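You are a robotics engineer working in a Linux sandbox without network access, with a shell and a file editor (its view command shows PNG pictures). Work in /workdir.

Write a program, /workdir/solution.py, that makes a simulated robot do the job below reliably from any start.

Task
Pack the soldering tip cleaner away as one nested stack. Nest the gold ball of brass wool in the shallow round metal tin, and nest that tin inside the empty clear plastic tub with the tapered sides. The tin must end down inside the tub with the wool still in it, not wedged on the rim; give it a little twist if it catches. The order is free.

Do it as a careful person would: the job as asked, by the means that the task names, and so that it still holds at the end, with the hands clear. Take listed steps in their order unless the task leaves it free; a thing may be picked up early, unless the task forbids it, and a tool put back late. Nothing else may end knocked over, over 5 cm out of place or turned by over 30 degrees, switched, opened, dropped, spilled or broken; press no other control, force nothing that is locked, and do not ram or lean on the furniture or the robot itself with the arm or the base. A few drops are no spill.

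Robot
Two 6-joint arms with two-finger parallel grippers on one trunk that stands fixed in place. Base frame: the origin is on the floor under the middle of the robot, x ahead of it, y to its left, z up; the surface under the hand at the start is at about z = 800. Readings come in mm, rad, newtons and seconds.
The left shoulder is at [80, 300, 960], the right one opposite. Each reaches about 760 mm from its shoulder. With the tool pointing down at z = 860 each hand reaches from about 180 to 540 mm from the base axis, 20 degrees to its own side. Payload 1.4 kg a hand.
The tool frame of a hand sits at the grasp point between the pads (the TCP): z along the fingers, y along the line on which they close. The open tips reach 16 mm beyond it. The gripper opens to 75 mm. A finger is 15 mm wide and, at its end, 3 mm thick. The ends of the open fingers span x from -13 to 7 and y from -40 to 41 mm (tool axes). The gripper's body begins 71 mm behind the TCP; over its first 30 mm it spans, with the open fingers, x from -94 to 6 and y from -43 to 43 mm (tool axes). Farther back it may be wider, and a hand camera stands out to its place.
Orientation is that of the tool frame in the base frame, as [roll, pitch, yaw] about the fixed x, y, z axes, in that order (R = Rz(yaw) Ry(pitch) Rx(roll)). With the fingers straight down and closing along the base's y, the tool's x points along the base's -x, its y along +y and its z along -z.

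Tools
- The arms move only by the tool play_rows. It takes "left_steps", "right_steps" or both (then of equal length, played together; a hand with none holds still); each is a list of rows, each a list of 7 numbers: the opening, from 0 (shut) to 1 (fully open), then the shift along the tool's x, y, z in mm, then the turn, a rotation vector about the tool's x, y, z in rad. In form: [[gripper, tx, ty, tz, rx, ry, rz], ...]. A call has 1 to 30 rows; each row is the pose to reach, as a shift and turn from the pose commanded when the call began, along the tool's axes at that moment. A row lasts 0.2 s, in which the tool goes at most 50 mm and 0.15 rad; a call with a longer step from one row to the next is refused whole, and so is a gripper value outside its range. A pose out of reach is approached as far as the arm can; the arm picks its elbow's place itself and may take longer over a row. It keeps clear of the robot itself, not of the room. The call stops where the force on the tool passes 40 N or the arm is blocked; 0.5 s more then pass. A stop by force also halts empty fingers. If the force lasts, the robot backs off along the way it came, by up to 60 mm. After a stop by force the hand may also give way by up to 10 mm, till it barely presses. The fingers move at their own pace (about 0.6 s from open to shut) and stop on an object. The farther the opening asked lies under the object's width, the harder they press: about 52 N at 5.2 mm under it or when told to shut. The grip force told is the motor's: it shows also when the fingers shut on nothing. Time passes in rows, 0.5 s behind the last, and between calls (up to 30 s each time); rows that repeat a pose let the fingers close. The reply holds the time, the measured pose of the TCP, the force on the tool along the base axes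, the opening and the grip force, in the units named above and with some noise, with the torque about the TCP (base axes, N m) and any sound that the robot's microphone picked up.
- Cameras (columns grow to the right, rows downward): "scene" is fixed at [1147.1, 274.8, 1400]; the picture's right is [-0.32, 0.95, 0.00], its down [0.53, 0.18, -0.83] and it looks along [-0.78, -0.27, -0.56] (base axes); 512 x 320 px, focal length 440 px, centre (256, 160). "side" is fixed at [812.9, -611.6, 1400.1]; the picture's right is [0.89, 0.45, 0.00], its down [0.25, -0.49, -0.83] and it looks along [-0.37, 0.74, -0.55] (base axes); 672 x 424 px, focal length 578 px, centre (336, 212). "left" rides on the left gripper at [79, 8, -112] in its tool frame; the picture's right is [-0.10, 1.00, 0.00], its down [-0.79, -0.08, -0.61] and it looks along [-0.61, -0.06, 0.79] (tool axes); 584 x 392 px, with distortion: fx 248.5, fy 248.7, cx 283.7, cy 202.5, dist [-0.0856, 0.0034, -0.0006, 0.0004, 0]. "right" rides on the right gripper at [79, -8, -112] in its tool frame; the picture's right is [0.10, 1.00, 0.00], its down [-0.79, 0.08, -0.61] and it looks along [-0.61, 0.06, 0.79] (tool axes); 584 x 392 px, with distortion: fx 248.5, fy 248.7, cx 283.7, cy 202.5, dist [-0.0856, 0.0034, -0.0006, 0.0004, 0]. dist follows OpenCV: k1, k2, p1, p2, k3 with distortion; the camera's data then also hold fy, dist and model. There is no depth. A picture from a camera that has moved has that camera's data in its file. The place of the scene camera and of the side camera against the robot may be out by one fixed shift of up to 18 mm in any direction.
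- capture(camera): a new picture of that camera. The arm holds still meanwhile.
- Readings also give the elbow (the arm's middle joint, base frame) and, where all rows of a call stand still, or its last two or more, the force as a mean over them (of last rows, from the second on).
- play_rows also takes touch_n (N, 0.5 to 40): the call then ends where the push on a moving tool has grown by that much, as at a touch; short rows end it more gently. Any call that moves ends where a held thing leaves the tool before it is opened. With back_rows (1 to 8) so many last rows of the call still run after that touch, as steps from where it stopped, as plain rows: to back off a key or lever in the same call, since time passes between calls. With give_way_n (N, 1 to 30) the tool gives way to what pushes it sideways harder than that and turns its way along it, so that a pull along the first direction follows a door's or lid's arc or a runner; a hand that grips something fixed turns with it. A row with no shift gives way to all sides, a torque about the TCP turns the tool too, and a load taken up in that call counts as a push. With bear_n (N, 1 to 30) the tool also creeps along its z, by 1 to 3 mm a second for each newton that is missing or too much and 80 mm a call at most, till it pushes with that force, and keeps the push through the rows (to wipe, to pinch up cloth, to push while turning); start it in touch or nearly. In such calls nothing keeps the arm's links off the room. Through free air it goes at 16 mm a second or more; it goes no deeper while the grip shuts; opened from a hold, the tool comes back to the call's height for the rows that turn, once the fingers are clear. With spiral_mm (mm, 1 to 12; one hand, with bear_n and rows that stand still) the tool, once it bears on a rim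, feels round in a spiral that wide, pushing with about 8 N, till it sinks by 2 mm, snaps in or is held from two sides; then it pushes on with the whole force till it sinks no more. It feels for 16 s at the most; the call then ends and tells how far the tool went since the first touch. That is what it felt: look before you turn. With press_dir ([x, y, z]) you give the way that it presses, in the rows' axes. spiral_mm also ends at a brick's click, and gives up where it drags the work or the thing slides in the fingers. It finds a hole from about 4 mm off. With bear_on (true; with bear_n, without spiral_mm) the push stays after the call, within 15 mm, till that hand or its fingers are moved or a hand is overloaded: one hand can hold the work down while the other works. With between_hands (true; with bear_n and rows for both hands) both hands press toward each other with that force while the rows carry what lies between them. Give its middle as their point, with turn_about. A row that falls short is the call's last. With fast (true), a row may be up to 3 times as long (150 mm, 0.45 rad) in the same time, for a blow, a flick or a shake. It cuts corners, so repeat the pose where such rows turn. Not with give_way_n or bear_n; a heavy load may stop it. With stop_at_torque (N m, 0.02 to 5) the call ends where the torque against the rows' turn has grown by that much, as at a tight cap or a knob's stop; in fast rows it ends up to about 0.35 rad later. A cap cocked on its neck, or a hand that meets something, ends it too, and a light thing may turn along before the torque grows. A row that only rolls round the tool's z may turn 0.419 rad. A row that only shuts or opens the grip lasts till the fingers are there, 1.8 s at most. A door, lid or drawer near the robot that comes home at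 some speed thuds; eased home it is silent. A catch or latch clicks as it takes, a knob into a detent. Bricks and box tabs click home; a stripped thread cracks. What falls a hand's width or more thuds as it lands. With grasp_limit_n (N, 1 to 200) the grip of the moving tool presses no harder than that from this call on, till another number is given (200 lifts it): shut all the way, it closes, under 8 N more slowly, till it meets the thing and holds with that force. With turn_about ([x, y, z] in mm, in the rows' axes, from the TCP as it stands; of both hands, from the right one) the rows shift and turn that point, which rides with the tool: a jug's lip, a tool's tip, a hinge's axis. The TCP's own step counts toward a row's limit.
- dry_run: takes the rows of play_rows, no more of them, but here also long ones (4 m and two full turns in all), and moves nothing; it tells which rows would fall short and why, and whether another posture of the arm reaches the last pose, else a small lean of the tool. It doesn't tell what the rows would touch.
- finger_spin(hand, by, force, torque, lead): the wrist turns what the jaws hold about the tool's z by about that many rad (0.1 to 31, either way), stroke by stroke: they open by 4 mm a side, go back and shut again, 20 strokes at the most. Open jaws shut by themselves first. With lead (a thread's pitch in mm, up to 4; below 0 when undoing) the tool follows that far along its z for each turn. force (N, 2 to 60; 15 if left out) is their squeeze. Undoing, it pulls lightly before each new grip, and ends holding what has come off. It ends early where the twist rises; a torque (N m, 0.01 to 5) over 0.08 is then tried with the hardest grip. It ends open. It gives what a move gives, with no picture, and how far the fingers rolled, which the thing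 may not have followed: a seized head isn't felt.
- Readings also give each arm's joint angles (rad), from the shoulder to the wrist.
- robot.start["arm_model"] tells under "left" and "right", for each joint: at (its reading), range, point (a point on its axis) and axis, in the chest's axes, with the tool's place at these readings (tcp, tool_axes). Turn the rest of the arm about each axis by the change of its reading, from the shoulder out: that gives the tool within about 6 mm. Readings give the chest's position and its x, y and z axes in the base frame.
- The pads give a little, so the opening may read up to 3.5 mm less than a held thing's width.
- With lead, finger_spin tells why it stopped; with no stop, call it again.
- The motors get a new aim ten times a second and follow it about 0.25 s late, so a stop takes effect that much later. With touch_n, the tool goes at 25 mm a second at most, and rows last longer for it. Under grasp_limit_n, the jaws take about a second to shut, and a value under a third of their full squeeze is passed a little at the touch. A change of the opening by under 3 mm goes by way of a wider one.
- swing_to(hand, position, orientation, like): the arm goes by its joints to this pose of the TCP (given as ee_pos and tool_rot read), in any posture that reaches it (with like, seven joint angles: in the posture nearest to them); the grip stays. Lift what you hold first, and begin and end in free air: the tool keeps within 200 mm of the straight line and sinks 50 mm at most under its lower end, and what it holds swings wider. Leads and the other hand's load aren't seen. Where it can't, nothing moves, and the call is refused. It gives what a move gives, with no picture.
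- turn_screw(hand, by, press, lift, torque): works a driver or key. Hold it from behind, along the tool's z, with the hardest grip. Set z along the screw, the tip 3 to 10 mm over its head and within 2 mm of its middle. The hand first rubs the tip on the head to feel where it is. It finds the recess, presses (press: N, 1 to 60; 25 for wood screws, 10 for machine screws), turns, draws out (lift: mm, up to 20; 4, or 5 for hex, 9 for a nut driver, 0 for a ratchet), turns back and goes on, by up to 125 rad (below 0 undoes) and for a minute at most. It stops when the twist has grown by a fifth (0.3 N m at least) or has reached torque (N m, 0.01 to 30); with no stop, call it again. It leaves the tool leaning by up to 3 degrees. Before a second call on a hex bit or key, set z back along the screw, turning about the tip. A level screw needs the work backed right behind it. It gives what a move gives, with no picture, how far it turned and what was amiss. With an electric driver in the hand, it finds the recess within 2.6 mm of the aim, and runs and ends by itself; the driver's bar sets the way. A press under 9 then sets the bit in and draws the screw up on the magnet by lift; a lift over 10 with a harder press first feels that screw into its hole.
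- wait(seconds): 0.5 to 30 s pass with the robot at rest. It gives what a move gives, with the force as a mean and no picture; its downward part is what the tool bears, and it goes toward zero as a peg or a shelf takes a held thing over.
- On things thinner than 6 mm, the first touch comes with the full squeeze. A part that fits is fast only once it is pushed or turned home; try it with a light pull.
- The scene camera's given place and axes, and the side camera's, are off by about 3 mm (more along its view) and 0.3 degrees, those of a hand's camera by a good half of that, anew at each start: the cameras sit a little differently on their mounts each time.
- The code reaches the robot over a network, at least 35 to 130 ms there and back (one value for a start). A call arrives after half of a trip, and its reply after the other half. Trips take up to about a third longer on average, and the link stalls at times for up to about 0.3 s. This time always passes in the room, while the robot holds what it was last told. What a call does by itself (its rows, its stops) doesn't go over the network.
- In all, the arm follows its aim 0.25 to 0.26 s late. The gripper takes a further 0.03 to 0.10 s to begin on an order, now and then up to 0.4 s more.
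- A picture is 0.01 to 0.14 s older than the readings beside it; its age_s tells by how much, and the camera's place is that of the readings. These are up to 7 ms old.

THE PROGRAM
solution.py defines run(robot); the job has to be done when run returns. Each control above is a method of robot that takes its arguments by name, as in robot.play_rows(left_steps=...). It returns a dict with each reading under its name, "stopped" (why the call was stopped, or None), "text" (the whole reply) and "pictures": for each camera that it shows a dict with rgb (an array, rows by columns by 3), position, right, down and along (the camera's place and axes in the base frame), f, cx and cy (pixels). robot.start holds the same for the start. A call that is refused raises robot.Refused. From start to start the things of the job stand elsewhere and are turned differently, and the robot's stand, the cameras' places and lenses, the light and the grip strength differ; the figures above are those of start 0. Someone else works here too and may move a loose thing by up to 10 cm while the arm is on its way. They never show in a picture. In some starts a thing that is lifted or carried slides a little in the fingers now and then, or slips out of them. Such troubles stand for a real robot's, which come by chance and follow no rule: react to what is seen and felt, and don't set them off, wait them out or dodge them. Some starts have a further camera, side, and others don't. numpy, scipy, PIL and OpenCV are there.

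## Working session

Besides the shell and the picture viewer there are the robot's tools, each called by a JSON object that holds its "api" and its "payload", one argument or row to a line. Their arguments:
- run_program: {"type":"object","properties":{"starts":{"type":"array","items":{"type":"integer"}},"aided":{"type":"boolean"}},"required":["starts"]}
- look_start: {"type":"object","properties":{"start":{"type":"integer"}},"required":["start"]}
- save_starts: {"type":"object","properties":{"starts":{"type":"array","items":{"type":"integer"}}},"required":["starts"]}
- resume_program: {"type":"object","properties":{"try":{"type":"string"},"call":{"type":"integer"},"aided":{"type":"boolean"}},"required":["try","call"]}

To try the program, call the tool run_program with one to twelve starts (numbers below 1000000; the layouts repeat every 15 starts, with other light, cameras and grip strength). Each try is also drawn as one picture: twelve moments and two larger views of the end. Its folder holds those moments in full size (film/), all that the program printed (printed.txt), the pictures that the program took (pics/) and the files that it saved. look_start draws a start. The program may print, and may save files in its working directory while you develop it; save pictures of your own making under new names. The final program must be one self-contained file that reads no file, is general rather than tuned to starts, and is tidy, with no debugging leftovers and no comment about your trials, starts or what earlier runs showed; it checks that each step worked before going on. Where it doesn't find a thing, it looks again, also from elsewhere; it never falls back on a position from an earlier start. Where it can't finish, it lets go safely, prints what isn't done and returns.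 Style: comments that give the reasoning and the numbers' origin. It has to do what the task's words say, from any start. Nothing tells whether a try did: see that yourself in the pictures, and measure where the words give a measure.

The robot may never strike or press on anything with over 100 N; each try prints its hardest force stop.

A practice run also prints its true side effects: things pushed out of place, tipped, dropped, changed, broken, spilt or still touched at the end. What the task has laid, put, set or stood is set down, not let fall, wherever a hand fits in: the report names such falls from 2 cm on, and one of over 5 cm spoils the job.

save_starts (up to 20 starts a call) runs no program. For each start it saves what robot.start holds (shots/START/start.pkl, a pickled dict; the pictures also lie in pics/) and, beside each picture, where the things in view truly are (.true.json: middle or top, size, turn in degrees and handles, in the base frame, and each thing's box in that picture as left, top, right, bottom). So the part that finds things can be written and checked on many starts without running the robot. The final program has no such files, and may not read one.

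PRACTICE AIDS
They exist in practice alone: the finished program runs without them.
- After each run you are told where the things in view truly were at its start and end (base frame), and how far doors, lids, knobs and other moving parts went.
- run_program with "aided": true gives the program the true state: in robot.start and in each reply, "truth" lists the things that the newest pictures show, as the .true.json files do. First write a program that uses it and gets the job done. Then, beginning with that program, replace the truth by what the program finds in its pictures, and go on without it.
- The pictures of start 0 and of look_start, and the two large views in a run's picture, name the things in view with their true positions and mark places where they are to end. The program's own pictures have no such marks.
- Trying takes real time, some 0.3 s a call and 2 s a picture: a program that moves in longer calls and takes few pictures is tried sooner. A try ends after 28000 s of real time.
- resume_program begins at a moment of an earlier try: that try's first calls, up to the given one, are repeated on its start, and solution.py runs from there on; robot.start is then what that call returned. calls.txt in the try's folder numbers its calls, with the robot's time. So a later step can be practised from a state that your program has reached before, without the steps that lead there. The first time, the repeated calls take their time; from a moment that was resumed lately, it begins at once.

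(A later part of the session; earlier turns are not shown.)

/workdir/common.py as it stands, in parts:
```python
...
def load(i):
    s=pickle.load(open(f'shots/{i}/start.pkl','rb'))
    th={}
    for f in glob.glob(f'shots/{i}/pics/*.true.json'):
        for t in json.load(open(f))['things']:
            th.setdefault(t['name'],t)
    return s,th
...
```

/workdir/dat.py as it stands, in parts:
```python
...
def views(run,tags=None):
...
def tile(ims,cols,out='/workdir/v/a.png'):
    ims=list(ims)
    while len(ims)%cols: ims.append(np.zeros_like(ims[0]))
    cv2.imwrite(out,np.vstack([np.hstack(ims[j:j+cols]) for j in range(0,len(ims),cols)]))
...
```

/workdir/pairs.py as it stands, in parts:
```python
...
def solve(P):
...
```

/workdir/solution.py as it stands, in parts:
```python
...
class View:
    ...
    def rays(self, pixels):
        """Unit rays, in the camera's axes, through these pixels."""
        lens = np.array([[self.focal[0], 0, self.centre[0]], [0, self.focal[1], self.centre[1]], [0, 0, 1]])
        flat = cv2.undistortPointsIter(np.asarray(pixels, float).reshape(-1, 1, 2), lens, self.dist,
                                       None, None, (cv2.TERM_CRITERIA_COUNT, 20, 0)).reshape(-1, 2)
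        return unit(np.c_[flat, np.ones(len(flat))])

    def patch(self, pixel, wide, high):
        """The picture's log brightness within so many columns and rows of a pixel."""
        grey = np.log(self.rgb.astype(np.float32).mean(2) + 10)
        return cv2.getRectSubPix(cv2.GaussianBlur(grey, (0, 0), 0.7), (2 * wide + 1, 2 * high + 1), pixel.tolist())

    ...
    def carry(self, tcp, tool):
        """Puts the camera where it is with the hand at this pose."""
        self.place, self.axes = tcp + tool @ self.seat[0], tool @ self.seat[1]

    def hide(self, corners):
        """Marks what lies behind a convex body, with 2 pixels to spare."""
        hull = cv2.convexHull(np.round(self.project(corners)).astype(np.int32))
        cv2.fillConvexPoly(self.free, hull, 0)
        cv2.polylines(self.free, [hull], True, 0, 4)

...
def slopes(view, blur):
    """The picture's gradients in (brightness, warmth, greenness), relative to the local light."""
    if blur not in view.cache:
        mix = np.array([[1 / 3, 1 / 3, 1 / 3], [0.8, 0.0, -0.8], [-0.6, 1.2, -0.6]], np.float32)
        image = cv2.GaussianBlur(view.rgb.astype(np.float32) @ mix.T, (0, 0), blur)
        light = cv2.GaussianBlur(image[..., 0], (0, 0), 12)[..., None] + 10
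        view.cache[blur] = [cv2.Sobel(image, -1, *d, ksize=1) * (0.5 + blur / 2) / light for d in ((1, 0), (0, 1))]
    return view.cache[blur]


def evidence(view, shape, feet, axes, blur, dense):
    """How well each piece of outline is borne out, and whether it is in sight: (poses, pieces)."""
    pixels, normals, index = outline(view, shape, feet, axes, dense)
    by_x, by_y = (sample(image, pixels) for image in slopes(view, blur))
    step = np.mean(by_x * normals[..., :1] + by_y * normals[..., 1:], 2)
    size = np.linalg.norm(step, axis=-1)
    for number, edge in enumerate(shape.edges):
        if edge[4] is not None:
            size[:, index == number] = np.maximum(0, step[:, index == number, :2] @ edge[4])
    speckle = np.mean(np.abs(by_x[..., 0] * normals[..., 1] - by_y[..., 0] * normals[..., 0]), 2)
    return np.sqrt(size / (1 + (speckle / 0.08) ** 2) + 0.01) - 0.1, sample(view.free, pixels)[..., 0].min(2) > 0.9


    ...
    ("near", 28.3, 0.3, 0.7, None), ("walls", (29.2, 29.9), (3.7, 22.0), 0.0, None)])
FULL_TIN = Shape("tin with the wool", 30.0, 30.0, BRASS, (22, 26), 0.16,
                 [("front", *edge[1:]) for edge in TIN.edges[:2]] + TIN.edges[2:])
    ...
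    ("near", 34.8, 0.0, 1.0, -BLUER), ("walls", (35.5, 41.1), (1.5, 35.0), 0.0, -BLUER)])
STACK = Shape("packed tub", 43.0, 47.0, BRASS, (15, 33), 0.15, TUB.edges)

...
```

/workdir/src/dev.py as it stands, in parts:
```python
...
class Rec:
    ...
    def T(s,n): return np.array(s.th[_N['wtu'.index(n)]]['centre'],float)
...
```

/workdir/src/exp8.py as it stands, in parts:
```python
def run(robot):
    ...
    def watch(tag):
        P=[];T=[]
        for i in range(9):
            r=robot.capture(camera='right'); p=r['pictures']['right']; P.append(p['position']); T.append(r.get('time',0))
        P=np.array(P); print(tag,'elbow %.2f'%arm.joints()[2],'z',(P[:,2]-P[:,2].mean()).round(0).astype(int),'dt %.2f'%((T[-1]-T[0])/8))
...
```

View /workdir/v/a.png

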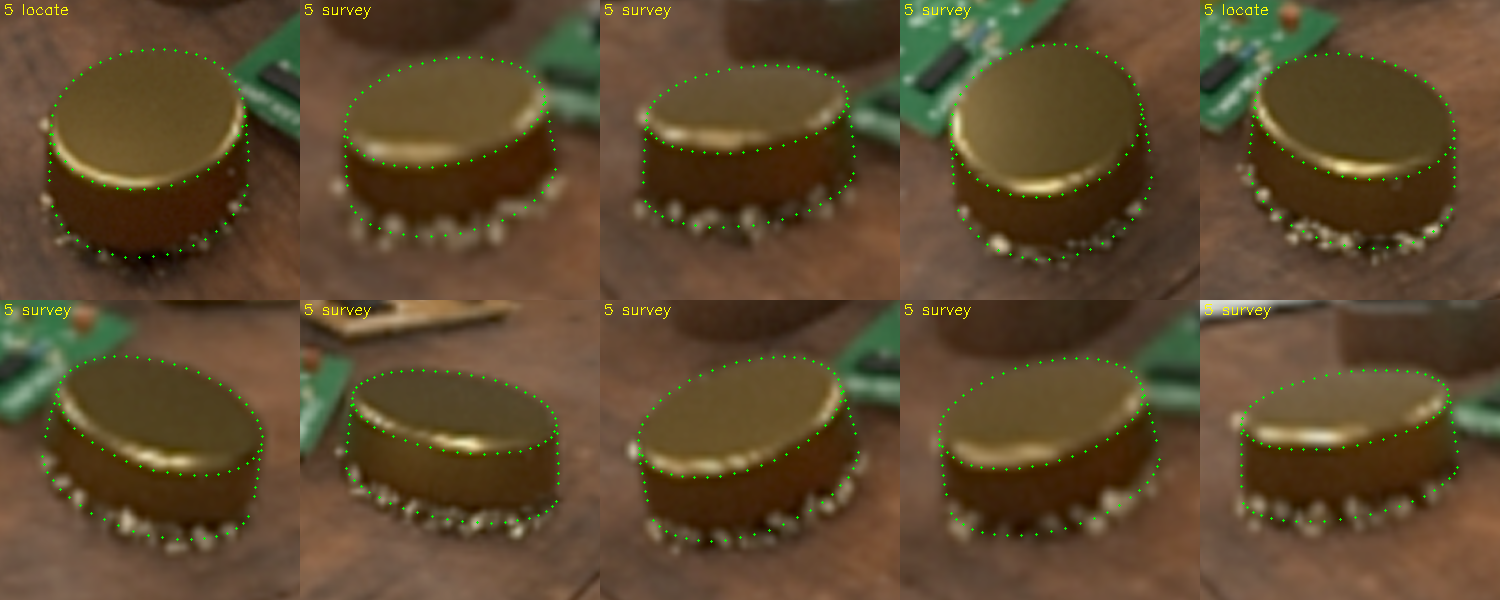

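```bash
cd /workdir; cat > src/00_head.py <<'E'
"""Packs the tip cleaner away: the brass wool into the tin, then that tin into the clear tub.

The things stand near the end of the arms' reach and the wool has only 3 mm of room in the tin,
while a hand lies up to 6 degrees from where it is read. So all is done by the hands' cameras:

1. An arm takes four pictures of the table, works out from them how its hand truly sits, and
   finds the things by their colour and their round outlines.
2. It takes a thing across its diameter, the hand leaning outward for reach. It looks again at
   each stage of the way, as anything may have been moved or may have slid in the fingers.
3. It centres the load over the vessel, lowers it as far as the fingers fit in, and lets go.

A step that has not worked raises Trouble. The hand is then emptied safely, the table is surveyed
anew, and the work goes on from the state that is seen.

Lengths are in mm and angles in rad. A thing's "foot" is the middle of its underside.
"""
import cv2
import numpy as np
from scipy.optimize import least_squares
from scipy.spatial.transform import Rotation

UP = np.array([0.0, 0.0, 1.0])
FLAT = np.array([1.0, 1.0, 0.0])
TABLE = 800.0


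class Trouble(Exception):
    """A step has not worked; the job takes stock and goes on from there."""


# ---------------------------------------------------------------------------------------- geometry

def turn(vector):
    """Rotation matrix of a rotation vector."""
    return cv2.Rodrigues(np.asarray(vector, float))[0]


def turn_vector(matrix):
    return Rotation.from_matrix(matrix).as_rotvec()


def unit(v):
    return v / np.linalg.norm(v, axis=-1, keepdims=True)


def apart(a, b):
    """Distance as seen from above."""
    return np.linalg.norm((a - b) * FLAT, axis=-1)


def heading(azimuth):
    return np.array([np.cos(azimuth), np.sin(azimuth), 0.0])


def tool_axes(azimuth, tilt):
    """Tool leaning by `tilt` from straight down toward `azimuth`, fingers closing level."""
    return turn(UP * azimuth) @ turn([0.0, -tilt, 0.0]) @ np.diag([-1.0, 1.0, -1.0])


def grid(*spans):
    """All combinations of the given values, one to a row."""
    return np.stack(np.meshgrid(*spans, indexing="ij"), -1).reshape(-1, len(spans))
E
cat > src/10_view.py <<'E'


# ----------------------------------------------------------------------------------------- cameras

class View:
    """A picture with its camera's lens and pose. `free` is 0 where the hand or its load hides the scene."""

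    # A finger from its end backward, as (z, least x, thickness) in tool axes; its back is at x = 7.
    FINGER = [(16, -4, 3), (0, -20, 5.5), (-12, -32, 7.5), (-25, -45, 12.5), (-50, -70, 24)]

    def __init__(self, picture, tcp, tool):
        """`tcp` and `tool` are the hand's read pose, by which the picture's own pose was reckoned."""
        self.rgb = np.ascontiguousarray(picture["rgb"], np.uint8)
        self.focal = np.array([picture["f"], picture.get("fy") or picture["f"]], float)
        self.centre = np.array([picture["cx"], picture["cy"]], float)
        dist = picture.get("dist")
        self.dist = np.zeros(5) if dist is None else np.array(dist, float)
        self.place = np.array(picture["position"], float)
        axes = np.array([picture["right"], picture["down"], picture["along"]], float).T
        self.axes = Rotation.from_matrix(axes).as_matrix()
        self.read = tcp, tool
        self.seat = tool.T @ (self.place - tcp), tool.T @ self.axes
        self.free = np.ones(self.rgb.shape[:2], np.float32)
        self.cache = {}

    def carry(self, tcp, tool):
        """Puts the camera where it is with the hand at this pose."""
        self.place, self.axes = tcp + tool @ self.seat[0], tool @ self.seat[1]

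    def project(self, points):
        """Pixels of base-frame points."""
        c = (np.asarray(points, float) - self.place) @ self.axes
        depth = np.maximum(c[..., 2], 1e-6)
        # Clipped just outside the picture: farther out the lens polynomial would fold back into it.
        x, y = np.clip(c[..., 0] / depth, -1.6, 1.6), np.clip(c[..., 1] / depth, -1.2, 1.2)
        k1, k2, p1, p2, k3 = self.dist
        r2 = x * x + y * y
        gain = 1 + r2 * (k1 + r2 * (k2 + r2 * k3))
        u = x * gain + 2 * p1 * x * y + p2 * (r2 + 2 * x * x)
        v = y * gain + 2 * p2 * x * y + p1 * (r2 + 2 * y * y)
        return np.stack([u, v], -1) * self.focal + self.centre

    def rays(self, pixels):
        """Unit rays, in the camera's axes, through these pixels."""
        lens = np.array([[self.focal[0], 0, self.centre[0]], [0, self.focal[1], self.centre[1]], [0, 0, 1]])
        flat = cv2.undistortPointsIter(np.asarray(pixels, float).reshape(-1, 1, 2), lens, self.dist,
                                       None, None, (cv2.TERM_CRITERIA_COUNT, 20, 0)).reshape(-1, 2)
        return unit(np.c_[flat, np.ones(len(flat))])

    def patch(self, pixel, wide, high):
        """The picture's log brightness within so many columns and rows of a pixel."""
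        grey = np.log(self.rgb.astype(np.float32).mean(2) + 10)
        return cv2.getRectSubPix(cv2.GaussianBlur(grey, (0, 0), 0.7), (2 * wide + 1, 2 * high + 1), pixel.tolist())

    def hide(self, corners):
        """Marks what lies behind a convex body, with 2 pixels to spare."""
        hull = cv2.convexHull(np.round(self.project(corners)).astype(np.int32))
        cv2.fillConvexPoly(self.free, hull, 0)
        cv2.polylines(self.free, [hull], True, 0, 4)

    def hide_hand(self, tcp, tool, width):
        """Hides both fingers, piece by piece, and the gripper's body, which begins 71 mm behind the TCP."""
        for sign in (-1, 1):
            for ends in zip(self.FINGER, self.FINGER[1:]):
                self.hide([tcp + tool @ [x, sign * (width / 2 + out), z]
                           for z, front, thick in ends for x in (7, front) for out in (0, thick)])
        self.hide(tcp + grid([7, -90], [-70, 70], [-68, -80]) @ tool.T)

    def hide_thing(self, shape, foot, axis):
        side = unit(np.cross(axis, [1.0, 0.0, 0.0]))
        angle = np.linspace(0, 2 * np.pi, 32)[:, None]
        ring = foot + (shape.radius + 1) * (np.cos(angle) * side + np.sin(angle) * np.cross(axis, side))
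        self.hide(np.r_[ring, ring + axis * shape.height])
E
cat > src/20_track.py <<'E'


class Mount:
    """How a hand truly sits against its readings, found from its camera's pictures.

    The read axes are out by up to 6 degrees, nearly the same turn in the tool's frame in every
    posture. That turn acts about the wrist, and the read place is right in the starting pose.
    """

    WRIST = np.array([-43.0, 0.0, -200.0])  # The wrist's pitch joint in tool axes, by the arm model.

    def __init__(self, first_axes):
        self.first_axes = first_axes
        self.error = np.zeros(3)
        self.known = False

    def offset(self, read_axes, error):
        """True TCP less read TCP."""
        return (read_axes - self.first_axes) @ (self.WRIST - turn(error) @ self.WRIST)

    def true_pose(self, tcp, axes, error=None):
        error = self.error if error is None else error
        return tcp + self.offset(axes, error), axes @ turn(error)

    def read_pose(self, tcp, axes):
        read_axes = axes @ turn(self.error).T
        return tcp - self.offset(read_axes, self.error), read_axes

    @staticmethod
    def features(view):
        """Rays and descriptors of the scene's corners. The gamma brings out the dark table's grain."""
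        grey = cv2.cvtColor(view.rgb, cv2.COLOR_RGB2GRAY)
        grey = (255 * (grey / 255.0) ** 0.7).astype(np.uint8)
        mask = cv2.erode(view.free.astype(np.uint8), np.ones((15, 15)))
        points, words = cv2.SIFT_create(nfeatures=1500, contrastThreshold=0.01).detectAndCompute(grey, mask)
        if len(points) < 10:
            return np.zeros((0, 3)), None
        return view.rays([p.pt for p in points]), words

    @staticmethod
    def match(a, b):
        """Pairs of rays that pass Lowe's ratio test and fit one motion within a pixel (0.004 rad), or None."""
        (rays_a, words_a), (rays_b, words_b) = a, b
        if words_a is None or words_b is None:
            return None
        found = cv2.BFMatcher().knnMatch(words_a, words_b, k=2)
        good = [m for m, n in found if m.distance < 0.75 * n.distance]
        if len(good) < 15:
            return None
        ra, rb = rays_a[[m.queryIdx for m in good]], rays_b[[m.trainIdx for m in good]]
        _, fits = cv2.findEssentialMat(ra[:, :2] / ra[:, 2:], rb[:, :2] / rb[:, 2:], np.eye(3),
                                       cv2.RANSAC, 0.999, 0.004)
        if fits is None or np.count_nonzero(fits) < 12:
            return None
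        return ra[fits.ravel() > 0], rb[fits.ravel() > 0]

    def calibrate(self, views):
        """Fits the error so that the rays to shared features meet, and poses the views by it.

        Each view keeps a small error of its own (1 mm, half a degree) for the joints' play.
        """
        frames = [self.features(view) for view in views]
        pairs = [(i, j, self.match(frames[i], frames[j])) for j in range(len(views)) for i in range(j)]
        pairs = [(i, j, *rays) for i, j, rays in pairs if rays]
        if sum(len(pair[2]) for pair in pairs) < 80:  # Three matches for each of the 27 unknowns.
            raise Trouble("the hand's pictures share too little to calibrate it")

        def residuals(x, soft):
            owns = x[3:].reshape(-1, 6)
            for view, own in zip(views, owns):
                tcp, axes = self.true_pose(*view.read, x[:3])
                view.carry(tcp + own[:3], turn(own[3:]) @ axes)
            out = []
            for i, j, rays_a, rays_b in pairs:
                base = unit(views[j].place - views[i].place)
                a, b = rays_a @ views[i].axes.T, rays_b @ views[j].axes.T
                na, nb = np.cross(base, a), np.cross(base, b)
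                out.append(np.sum(na * b, 1) / np.sqrt(np.sum(na * na + nb * nb, 1) + 1e-9))
            # A true match misses by a third of a pixel (0.0012 rad); the logarithm mutes false ones.
            r = np.concatenate(out) / (0.0012 * soft)
            r = np.sign(r) * np.sqrt(2 * np.log1p(r * r / 2))
            return np.r_[r, (owns / [1.0, 1.0, 1.0, 0.008, 0.008, 0.008]).ravel(), x[:3] / 0.1]

        x = np.r_[self.error, np.zeros(6 * len(views))]
        scale = np.r_[[0.01] * 3, [1.0, 1.0, 1.0, 0.01, 0.01, 0.01] * len(views)]
        for soft in (20.0, 6.0, 2.0, 1.0):  # Lenient at first, while true matches still miss widely.
            x = least_squares(residuals, x, args=(soft,), x_scale=scale, max_nfev=12).x
        residuals(x, 1.0)
        self.error, self.known = x[:3], True
E
cat > src/30_fit.py <<'E'


# ---------------------------------------------------------------------------------------- the things

class Shape:
    """A round thing as the colour and the edges that it shows.

    It shows `tint` on a level disc of (radius, height) `patch`. `enough` is the score from which a
    match is believed: about two thirds of what the thing scores in plain sight.

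    An edge is (part, radius, height, bulge, contrast). `part` is a whole "ring", its "front" two
    thirds, its "near" arc or the two side "walls" (radius and height then run from foot to top).
    The outline of a rounded edge lies `bulge` outside its middle line from wherever it is seen.
    `contrast` is the change of (brightness, warmth) on going outward, or None where the
    background decides it.
    """

    def __init__(self, name, radius, height, tint, patch, enough, edges):
        self.name, self.radius, self.height = name, radius, height
        self.tint, self.patch, self.enough, self.edges = tint, patch, enough, edges


BRASS, GOLD, GREY = range(3)
LIGHTER, BLUER, WARMER = np.array([1.0, 0.0]), np.array([0.85, -0.55]), np.array([-0.25, 1.0])

# The measures are the things' own: wool 50 x 26, tin 60 x 25 with a rolled rim, tub 70 to 86 x 47.
# Bare metal and clear plastic are both paler and bluer at their rims than the wooden table.
TIN = Shape("tin", 30.0, 25.0, GREY, (22, 26), 0.22, [
    ("ring", 30.3, 25.1, 0.7, WARMER), ("ring", 29.8, 25.0, -1.3, LIGHTER),
    ("near", 28.3, 0.3, 0.7, None), ("walls", (29.2, 29.9), (3.7, 22.0), 0.0, None)])
TUB = Shape("tub", 43.0, 47.0, GREY, (32, 26), 0.17, [
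    ("ring", 43.8, 44.2, 1.4, -BLUER), ("ring", 43.8, 44.2, -1.4, BLUER),
    ("near", 34.8, 0.0, 1.0, -BLUER), ("walls", (35.5, 41.1), (1.5, 35.0), 0.0, -BLUER)])


def stages(tint, patch, edges):
    """The wool by itself, in the tin, whose far rim it hides, and with the tin in the tub."""
    tin_edges = [("front", *edge[1:]) for edge in TIN.edges[:2]] + TIN.edges[2:]
    return (Shape("wool", 25.0, 26.0, tint, patch, 0.19, edges),
            Shape("tin with the wool", 30.0, 30.0, tint, (22, 26), 0.16, tin_edges),
            Shape("packed tub", 43.0, 47.0, tint, (15, 33), 0.15, TUB.edges))


# The wool has curls on top and is smooth below; after a fall it may lie the other way up.
CURLS_UP = stages(BRASS, (19, 26), [("near", 22.0, 1.4, 1.4, BLUER), ("walls", (23.6, 24.85), (2.5, 14.5), 0.0, BLUER)])
CURLS_DOWN = stages(GOLD, (17, 26), [("ring", 22.0, 24.6, 1.4, None), ("walls", (24.85, 23.6), (11.5, 23.5), 0.0, BLUER)])


def outline(view, shape, feet, axes, dense):
    """Edge pixels (poses, pieces, `dense` points, 2), their outward normals, and each piece's edge."""
    to_camera = view.place - feet
    near = unit(to_camera - axes * np.sum(to_camera * axes, -1, keepdims=True))
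    basis = np.stack([near, np.cross(axes, near), np.broadcast_to(axes, near.shape)], 1)
    gap, rise = np.median(np.sum(to_camera * near, -1)), np.median(np.sum(to_camera * axes, -1))
    points, ways, index = [], [], []
    for number, (part, radius, height, _, _) in enumerate(shape.edges):
        if part == "walls":  # The lines at which the sight grazes a cone, in pieces of 7 mm.
            slope = (radius[1] - radius[0]) / (height[1] - height[0])
            limb = np.arccos(np.clip((radius[0] + slope * (rise - height[0])) / gap, -1, 1))
            pieces = max(1, round((height[1] - height[0]) / 7))
            share = np.tile((np.arange(pieces * dense) + 0.5) / (pieces * dense), 2)
            angle = np.repeat([limb, -limb], pieces * dense)
            r, h = np.interp(share, (0, 1), radius), np.interp(share, (0, 1), height)
            way = np.c_[slope * np.cos(angle), slope * np.sin(angle), np.ones_like(angle)] * np.sign(angle)[:, None]
        else:  # Arcs, in pieces of about 20 degrees.
            near_arc = np.arccos(min(0.9, radius / gap)) - 0.1
            span, pieces = {"ring": (np.pi, 16), "front": (2.0, 12), "near": (near_arc, 7)}[part]
            angle = span * ((np.arange(pieces * dense) + 0.5) / (pieces * dense) * 2 - 1)
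            r, h = radius, np.full(len(angle), height)
            way = np.c_[-np.sin(angle), np.cos(angle), 0 * angle]
        points.append(np.c_[r * np.cos(angle), r * np.sin(angle), h])
        ways.append(way)
        index += [number] * (len(angle) // dense)
    points, ways = ((np.concatenate(a) @ basis).reshape(len(feet), -1, dense, 3) for a in (points, ways))
    points += feet[:, None, None]
    outward = unit(np.cross(points - view.place, ways))
    points += outward * np.array([edge[3] for edge in shape.edges])[index, None, None]
    pixels = view.project(points)
    way = unit(view.project(points + ways) - pixels + 1e-9)
    return pixels, np.stack([-way[..., 1], way[..., 0]], -1), np.array(index)


def sample(image, pixels):
    """The image's channels at these pixels; 0 outside it."""
    flat = pixels.astype(np.float32).reshape(pixels.shape[0], -1, 2)
    return cv2.remap(image, flat, None, cv2.INTER_LINEAR).reshape(pixels.shape[:-1] + (-1,))


def slopes(view, blur):
    """The picture's gradients in (brightness, warmth, greenness), relative to the local light."""
    if blur not in view.cache:
        mix = np.array([[1 / 3, 1 / 3, 1 / 3], [0.8, 0.0, -0.8], [-0.6, 1.2, -0.6]], np.float32)
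        image = cv2.GaussianBlur(view.rgb.astype(np.float32) @ mix.T, (0, 0), blur)
        light = cv2.GaussianBlur(image[..., 0], (0, 0), 12)[..., None] + 10
        view.cache[blur] = [cv2.Sobel(image, -1, *d, ksize=1) * (0.5 + blur / 2) / light for d in ((1, 0), (0, 1))]
    return view.cache[blur]


def evidence(view, shape, feet, axes, blur, dense):
    """How well each piece of outline is borne out, and whether it is in sight: (poses, pieces).

    A change across a piece counts for it; a change along it, as in curls or clutter, counts against.
    The root lets many faint pieces, as of the clear tub, outweigh one glint.
    """
    pixels, normals, index = outline(view, shape, feet, axes, dense)
    by_x, by_y = (sample(image, pixels) for image in slopes(view, blur))
    step = np.mean(by_x * normals[..., :1] + by_y * normals[..., 1:], 2)
    size = np.linalg.norm(step, axis=-1)
    for number, edge in enumerate(shape.edges):
        if edge[4] is not None:
            size[:, index == number] = np.maximum(0, step[:, index == number, :2] @ edge[4])
    speckle = np.mean(np.abs(by_x[..., 0] * normals[..., 1] - by_y[..., 0] * normals[..., 0]), 2)
    return np.sqrt(size / (1 + (speckle / 0.08) ** 2) + 0.01) - 0.1, sample(view.free, pixels)[..., 0].min(2) > 0.9


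def fit(view, shape, foot, axis=UP, reach=12.0, depth=None):
    """Best pose within `reach` of a guess (`depth` along the sight): foot, axis and mean evidence.

    The five unknowns, three shifts and two leans, are scaled so that one step of each moves the
    outline by a pixel. The known size of the thing gives its distance.
    """
    sight = unit(foot + axis * shape.height / 2 - view.place)
    side = unit(np.cross(sight, axis))
    ahead = np.cross(axis, side)
    pixel = np.linalg.norm(foot - view.place) / view.focal[0]
    deep = pixel * np.linalg.norm(foot - view.place) / shape.radius
    shifts = np.array([side * pixel, np.cross(side, sight) * pixel, sight * deep])
    depth = depth or reach
    slack = np.array([pixel / reach, pixel / reach, deep / depth])
    leans = np.array([side, ahead]) * pixel / shape.radius

    def poses(x):
        axes = unit(axis + x[:, 3:] @ leans)
        return foot + x[:, :3] @ shifts + (axis - axes) * shape.height / 2, axes

    def best(x, blur, dense, wide=False):
        worth, seen = evidence(view, shape, *poses(x), blur, dense)
        if wide:  # A hidden piece counts as a middling one, so that hiding is neither sought nor shunned.
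            worth = np.where(seen, worth, 0.15).mean(1)
        else:
            seen = seen[len(x) // 2]
            worth = worth @ seen / max(seen.sum(), len(seen) / 3)
        # A light pull toward the guess settles near ties; a calibrated hand leaves 0.03 rad of lean.
        cost = np.sum((x[:, 3:] @ leans / 0.03) ** 2, 1) + np.sum((x[:, :3] * slack) ** 2, 1) / 2
        k = np.argmax(worth - 0.004 * cost)
        return x[k], worth[k]

    def steps(limit, step):
        return np.arange(-np.ceil(limit / step), np.ceil(limit / step) + 0.5) * step

    across = steps(reach / pixel, 1.5)
    x, _ = best(grid(across, across, steps(depth / deep, 1.2), [0], [0]), 1.2, 3, True)
    x, worth = best(x + grid(*[steps(1.5, 0.5)] * 3, [0], [0]), 0.7, 5)
    for step in (0.8, 0.5, 0.3, 0.3, 0.15, 0.08, 0.04):
        x, worth = best(x + grid(*[[-step, 0, step]] * 5), 0.7, 6)
    feet, axes = poses(x[None])
    return feet[0], axes[0], worth
E
cat > src/35_find.py <<'E'


def ramp(value, zero, one):
    return np.clip((value - zero) / (one - zero), 0, 1)


def tints(view):
    """Three maps from 0 to 1: BRASS (curls), GOLD (the wool's smooth side) and GREY.

    Brass has a hue of 0.6 on a scale from red (0) to yellow (1), the table's wood under 0.4. Only
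    curls change in brightness every way, by 0.1 to 0.3 of it a pixel; smooth things by 0.02.
    """
    if "tints" not in view.cache:
        by_x, by_y = (image[..., 0] for image in slopes(view, 0.7))
        xx, yy, xy = (cv2.GaussianBlur(image, (0, 0), 2.0) for image in (by_x * by_x, by_y * by_y, by_x * by_y))
        speckle = np.sqrt(np.maximum(0, (xx + yy) / 2 - np.sqrt((xx - yy) ** 2 / 4 + xy * xy)))
        red, green, blue = np.moveaxis(cv2.GaussianBlur(view.rgb.astype(np.float32), (0, 0), 1.5), 2, 0)
        colour = (red - blue) / (red + 2)
        hue = (green - blue) / np.maximum(red - blue, 1)
        brass = ramp(speckle, 0.05, 0.12) * ramp(colour, 0.2, 0.35) * ramp(hue, 0.35, 0.5) * ramp(hue, 0.95, 0.8)
        gold = ramp(speckle, 0.1, 0.06) * ramp(colour, 0.4, 0.5) * ramp(hue, 0.45, 0.53) * ramp(hue, 0.8, 0.72)
        view.cache["tints"] = np.dstack([brass, gold, ramp(np.abs(colour), 0.42, 0.25)]).astype(np.float32)
    return view.cache["tints"]


def tint_share(view, points, tint, unseen=0.0):
    """Mean tint of each set of points (sets, n, 3); what is short of a third in sight counts as `unseen`."""
    pixels = view.project(points)
    seen = sample(view.free, pixels)[..., 0]
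    short = np.maximum(0, seen.shape[1] / 3 - seen.sum(1))
    return (np.sum(sample(tints(view), pixels)[..., tint] * seen, 1) + unseen * short) / (seen.sum(1) + short)


def disc(radius, across=7):
    spots = grid(np.linspace(-1, 1, across), np.linspace(-1, 1, across), [0])
    return spots[np.sum(spots * spots, 1) <= 1] * radius


def likeness(view, shape, feet, unseen=0.0):
    """From 0.3 to 1: how well the colour inside the outline suits the thing."""
    radius, height = shape.patch
    return 0.3 + 0.7 * tint_share(view, feet[:, None] + disc(radius) + UP * height, shape.tint, unseen)


def search(views, shape, middle, span):
    """The likeliest place of a thing on the table within `span` of `middle`: score and foot.

    The grid's 2.5 mm are two pixels from 300 mm off; the views may disagree by one step of it.
    Edges are weighed only where over a third of the colour is right, and in lots, to save time.
    """
    xs, ys = (np.arange(m - s, m + s, 2.5) for m, s in zip(middle, span))
    feet = grid(xs, ys, middle[2:])
    like = np.mean([np.concatenate([likeness(view, shape, part) for part in np.array_split(feet, 4)])
                    for view in views], 0)
    likely = np.flatnonzero(like > 0.55)
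    edges = np.zeros((len(views), len(xs), len(ys)), np.float32)
    for view, chart in zip(views, edges):
        for first in range(0, len(likely), 2000):
            part = likely[first:first + 2000]
            worth, seen = evidence(view, shape, feet[part], UP[None], 1.2, 3)
            chart.flat[part] = np.sum(worth * seen, 1) / np.maximum(seen.sum(1), 0.6 * seen.shape[1])
    score = np.mean([cv2.dilate(chart, np.ones((3, 3))) for chart in edges], 0).ravel() * like
    return score.max(), feet[score.argmax()]


def spot(view, shape, guess, reach):
    """Foot of a thing within `reach` of the guess, or else within the 100 mm that it may have been moved."""
    for wide in (False, True):
        start = search([view], shape, guess, (120, 120))[1] if wide else guess
        foot, _, worth = fit(view, shape, start, reach=reach)
        if worth * likeness(view, shape, foot[None], 1.0)[0] > shape.enough and abs(foot[2] - guess[2]) < reach:
            return foot
    return None


def wool_seated(view, shape, foot):
    """Whether the wool lies level in the tin; stuck aslant it stands 15 mm higher or more.

    Then the sight lines that pass 11 mm over the far half of a seated wool end in wool too.
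    """
    away = np.arctan2(*(foot - view.place)[1::-1])
    sectors = np.array([[heading(away + angle) for angle in np.linspace(a, a + 1.0, 9)] for a in (-1.5, -0.5, 0.5)])
    above = tint_share(view, foot + 20 * sectors + UP * (shape.patch[1] + 11), shape.tint).max()
    return above < 0.65 and likeness(view, shape, foot[None])[0] > 0.6


def bareness(views, feet):
    """How plain the table is within an open hand's 55 mm of each foot: the colour's largest departure, negated."""
    odd = []
    for view in views:
        pixels = view.project(feet[:, None] + disc(55, across=28))
        colours = np.log(sample(view.rgb.astype(np.float32), pixels) + 10)
        departure = np.linalg.norm(colours - np.median(colours, 1, keepdims=True), axis=2)
        seen = sample(view.free, pixels)[..., 0] > 0.9
        odd.append(np.where(seen.mean(1) > 0.8, np.percentile(departure * seen, 98, axis=1), np.inf))
    return -np.min(odd, 0)
E
cat > src/40_arm.py <<'E'


# -------------------------------------------------------------------------------------------- arms

OPEN = 75.0


class Arm:
    """One arm: kinematics, moves that allow for the joints' friction, and its camera.

    `aim` holds the commanded joint angles and `way` the sense in which each joint last turned.
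    Poses are true ones, as the mount has them, unless they are called read.
    """

    BASE, SHOULDER, ELBOW, WRIST = range(4)
    # How far each joint's command must lead it to overcome its friction; taken on the low side,
    # as a step that falls short does less harm than one that overshoots.
    BAND = np.array([1.9, 13.0, 8.0, 4.5, 3.0, 4.0]) * 1e-3
    # In free air the hand sticks for 10 mm of command at most, and trails its command by up to 25.
    # The arm gives by 0.3 N a millimetre, so these limits press with under 10 N.
    STALL, PRESS = 14.0, 36.0

    def __init__(self, robot, side):
        self.robot, self.side, self.reply = robot, side, robot.start
        model = robot.start["arm_model"][side]
        self.used = [i for i, (low, high) in enumerate(model["range"]) if high > low]
        chest = np.array(robot.start["chest position"], float)
        self.home = np.array(model["at"])[self.used]
        self.limits = np.array(model["range"])[self.used]
        self.limits[self.ELBOW, 0] = 0.3  # Keeps the elbow from passing through straight.
        self.points = np.array(model["point"])[self.used] + chest
        self.hinges = unit(np.array(model["axis"])[self.used])
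        self.model_tcp = np.array(model["tcp"]) + chest
        self.model_axes = Rotation.from_matrix(np.array(model["tool_axes"]).T).as_matrix()
        self.aim, self.way = self.joints(), np.zeros(6)
        self.opening = 1.0
        self.mount = Mount(self.read_axes)
        self.rest = self.tcp
        self.base = self.points[0] * FLAT

    @property
    def read_tcp(self):
        return np.array(self.reply[self.side + "_ee_pos"], float)

    @property
    def read_axes(self):
        return Rotation.from_euler("xyz", self.reply[self.side + "_tool_rot"]).as_matrix()

    @property
    def tcp(self):
        return self.mount.true_pose(self.read_tcp, self.read_axes)[0]

    @property
    def axes(self):
        return self.mount.true_pose(self.read_tcp, self.read_axes)[1]

    @property
    def width(self):
        return self.reply[self.side + "_gripper_width"]

    def azimuth(self, point):
        return np.arctan2(*(point - self.base)[1::-1])

    def forward(self, q):
        """Read TCP, tool axes and Jacobian at these joint angles."""
        rot, shift, hinges, points = np.eye(3), np.zeros(3), [], []
        for point, hinge, angle in zip(self.points, self.hinges, q - self.home):
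            points.append(rot @ point + shift)
            hinges.append(rot @ hinge)
            rot = rot @ turn(hinge * angle)
            shift = points[-1] - rot @ point
        tcp = rot @ self.model_tcp + shift
        return tcp, rot @ self.model_axes, np.c_[np.cross(hinges, tcp - np.array(points)), hinges].T

    def inverse(self, tcp, axes, q):
        """Joint angles for a read pose, sought from q by damped Newton steps, and whether they reach it."""
        weight = np.array([1, 1, 1, 200, 200, 200.0])  # A turn counts by the hand's length.
        for _ in range(40):
            p, rot, jac = self.forward(q)
            miss = np.r_[tcp - p, turn_vector(axes @ rot.T)] * weight
            if np.abs(miss).max() < 0.01:
                return q, True
            jac = jac * weight[:, None]
            step = np.linalg.solve(jac.T @ jac + 4 * np.eye(6), jac.T @ miss)
            q = np.clip(q + step * min(1, 0.4 / np.abs(step).max()), *self.limits.T)
        return q, False

    def joints(self):
        """The joint angles that give the read pose, which is finer than the joints' own readings."""
        read = np.array(self.reply[self.side + "_joint angles"])[self.used]
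        return self.inverse(self.read_tcp, self.read_axes, read)[0]

    def follow(self, path):
        """Plays joint-space waypoints. A joint that turns back is first led across its dead band."""
        q, aims = self.joints(), [self.aim]
        lead = self.aim - q
        for goal in path:
            way = np.where(np.abs(goal - q) > 0.0005, np.sign(goal - q), self.way)
            lead = np.where(way != self.way, way * self.BAND, lead)
            q, self.way = goal, way
            step = q + lead - aims[-1]
            shift, swing = np.linalg.norm((self.forward(q)[2] @ step).reshape(2, 3), axis=1)
            # Within a row's 50 mm and 0.15 rad; a joint that turns faster leaves the hand swaying.
            parts = int(max(shift / 45, swing / 0.13, np.abs(step).max() / 0.1)) + 1
            aims += list(np.linspace(aims[-1], q + lead, parts + 1)[1:])
        for first in range(1, len(aims), 29):
            self.play(aims[first:first + 29])

    def play(self, aims):
        """One call, with a row for each set of joint angles and one more to come to rest."""
        base, base_axes, _ = self.forward(self.aim)
        rows = [[float(v) for v in (self.opening, *base_axes.T @ (tcp - base), *turn_vector(base_axes.T @ axes))]
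                for tcp, axes, _ in map(self.forward, aims + aims[-1:])]
        self.reply = self.robot.play_rows(**{self.side + "_steps": rows})
        self.aim = aims[-1]
        if self.reply["stopped"]:  # The command is then set to the measured pose.
            self.aim, self.way = self.joints(), np.zeros(6)
            raise Trouble(f"the {self.side} arm was stopped: {self.reply['stopped']}")

    def move(self, tcp, axes, pace=25.0):
        """Straight to a pose at `pace` mm a row; False if the way leaves the arm's reach."""
        start, start_axes = self.tcp, self.axes
        q = first = self.joints()
        swing = turn_vector(axes @ start_axes.T)
        count = int(max(np.linalg.norm(tcp - start) / pace, np.linalg.norm(swing) / 0.09)) + 1
        path = []
        for share in np.arange(1, count + 1) / count:
            pose = self.mount.read_pose(start + (tcp - start) * share, turn(swing * share) @ start_axes)
            q, reached = self.inverse(*pose, q)
            if not reached:
                break
            path.append(q)
        if path:
            self.follow(path)
            # A joint that has turned by more than its band now rests at that band's edge.
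            q = self.joints()
            self.aim = np.where(np.abs(q - first) > 0.02, q + self.way * self.BAND, self.aim)
        return len(path) == count

    def nudge(self, shift, rising=False):
        """Shifts the TCP by base, shoulder and wrist alone, the shoulder going one way only.

        Near full stretch a millimetre through the elbow needs a large counter-turn of the
        shoulder, whose dead band then throws the hand up or down by a centimetre. A turn of base
        or wrist that is worth under a millimetre is left out: it would only make them hunt.
        """
        q, joints = self.joints(), [self.BASE, self.SHOULDER, self.WRIST]
        step = np.zeros(6)
        for _ in range(3):
            p, _, jac = self.forward(q + step)
            step[joints] += np.linalg.solve(jac[:3, joints], self.read_tcp + shift - p)
        step[self.SHOULDER] *= (step[self.SHOULDER] * jac[2, self.SHOULDER] > 0) == rising
        step[self.BASE] *= abs(step[self.BASE]) > 0.0012
        step[self.WRIST] *= abs(step[self.WRIST]) > 0.005
        count = int(np.linalg.norm(shift) / 8) + 1
        if step.any():
            self.follow([q + step * (k + 1) / count for k in range(count)])

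    def lift(self, height):
        """Straight up till the TCP is at this height."""
        for _ in range(4):
            if self.tcp[2] < height - 2:
                self.nudge(UP * (height - self.tcp[2]), rising=True)

    def sink(self, goal, within=1.2):
        """Down to the goal in short steps, centring on the way; False if the hand is held up.

        The force reading is too coarse for so light a touch, so a touch is told by the hand no
        longer following. Once level with the goal, it has four more steps to centre itself.
        """
        level = stalled = 0
        for _ in range(60):
            tcp = self.tcp
            miss = goal - tcp
            if level or miss[2] > -1.0:
                level += 1
                if apart(goal, tcp) < within or level > 4:
                    return True
            if stalled > self.STALL or self.read_tcp[2] - self.forward(self.aim)[0][2] > self.PRESS:
                break
            down = 0.0 if level else np.clip(-miss[2] / 2.5, 2.0, 5.0)
            self.nudge(np.clip(0.8 * miss * FLAT, -2.5, 2.5) - UP * down)
            stalled = stalled + down if tcp[2] - self.tcp[2] < 1.0 else 0
        return False

    def grip(self, width, force=None):
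        """Sets the opening; three rows give the fingers their 0.6 s."""
        self.opening = float(np.clip(width / OPEN, 0, 1))
        options = {} if force is None else {"grasp_limit_n": force}
        self.reply = self.robot.play_rows(**{self.side + "_steps": [[self.opening] + [0.0] * 6] * 3}, **options)

    def look(self):
        view = View(self.robot.capture(camera=self.side)["pictures"][self.side], self.read_tcp, self.read_axes)
        view.carry(self.tcp, self.axes)
        view.hide_hand(self.tcp, self.axes, self.width)
        return view
E
python3 - <<'E'
import pickle,numpy as np
L=pickle.load(open('/workdir/runs/023_start6/log.pkl','rb')); m=L[0]['reply']['arm_model']['left']
A=np.array(m['tool_axes']).T
for p,a,r in zip(m['point'],m['axis'],m['range']): print(np.round(A.T@(np.array(p)-m['tcp']),1),np.round(A.T@a,2),r)
E
```

```text
[338.4  -2.3 -36.4] [ 0.01 -0.01  1.  ] [-2.58309, 3.01942]
[318.2  -2.  -77.2] [0.   1.   0.01] [-1.53589, 2.05949]
[318.2  -2.  -77.2] [0. 0. 0.] [0.0, 0.0]
[ 1.978e+02 -3.000e-01 -3.122e+02] [0.   1.   0.01] [0.03491, 3.05433]
[ -44.     0.4 -240.3] [0.   1.   0.01] [-1.53589, 1.53589]
[ -83.5    0.2 -166.2] [-1.  0.  0.] [0.03491, 3.10669]
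[ -44.    0. -131.] [ 0. -0. -1.] [-2.05949, 2.05949]
```

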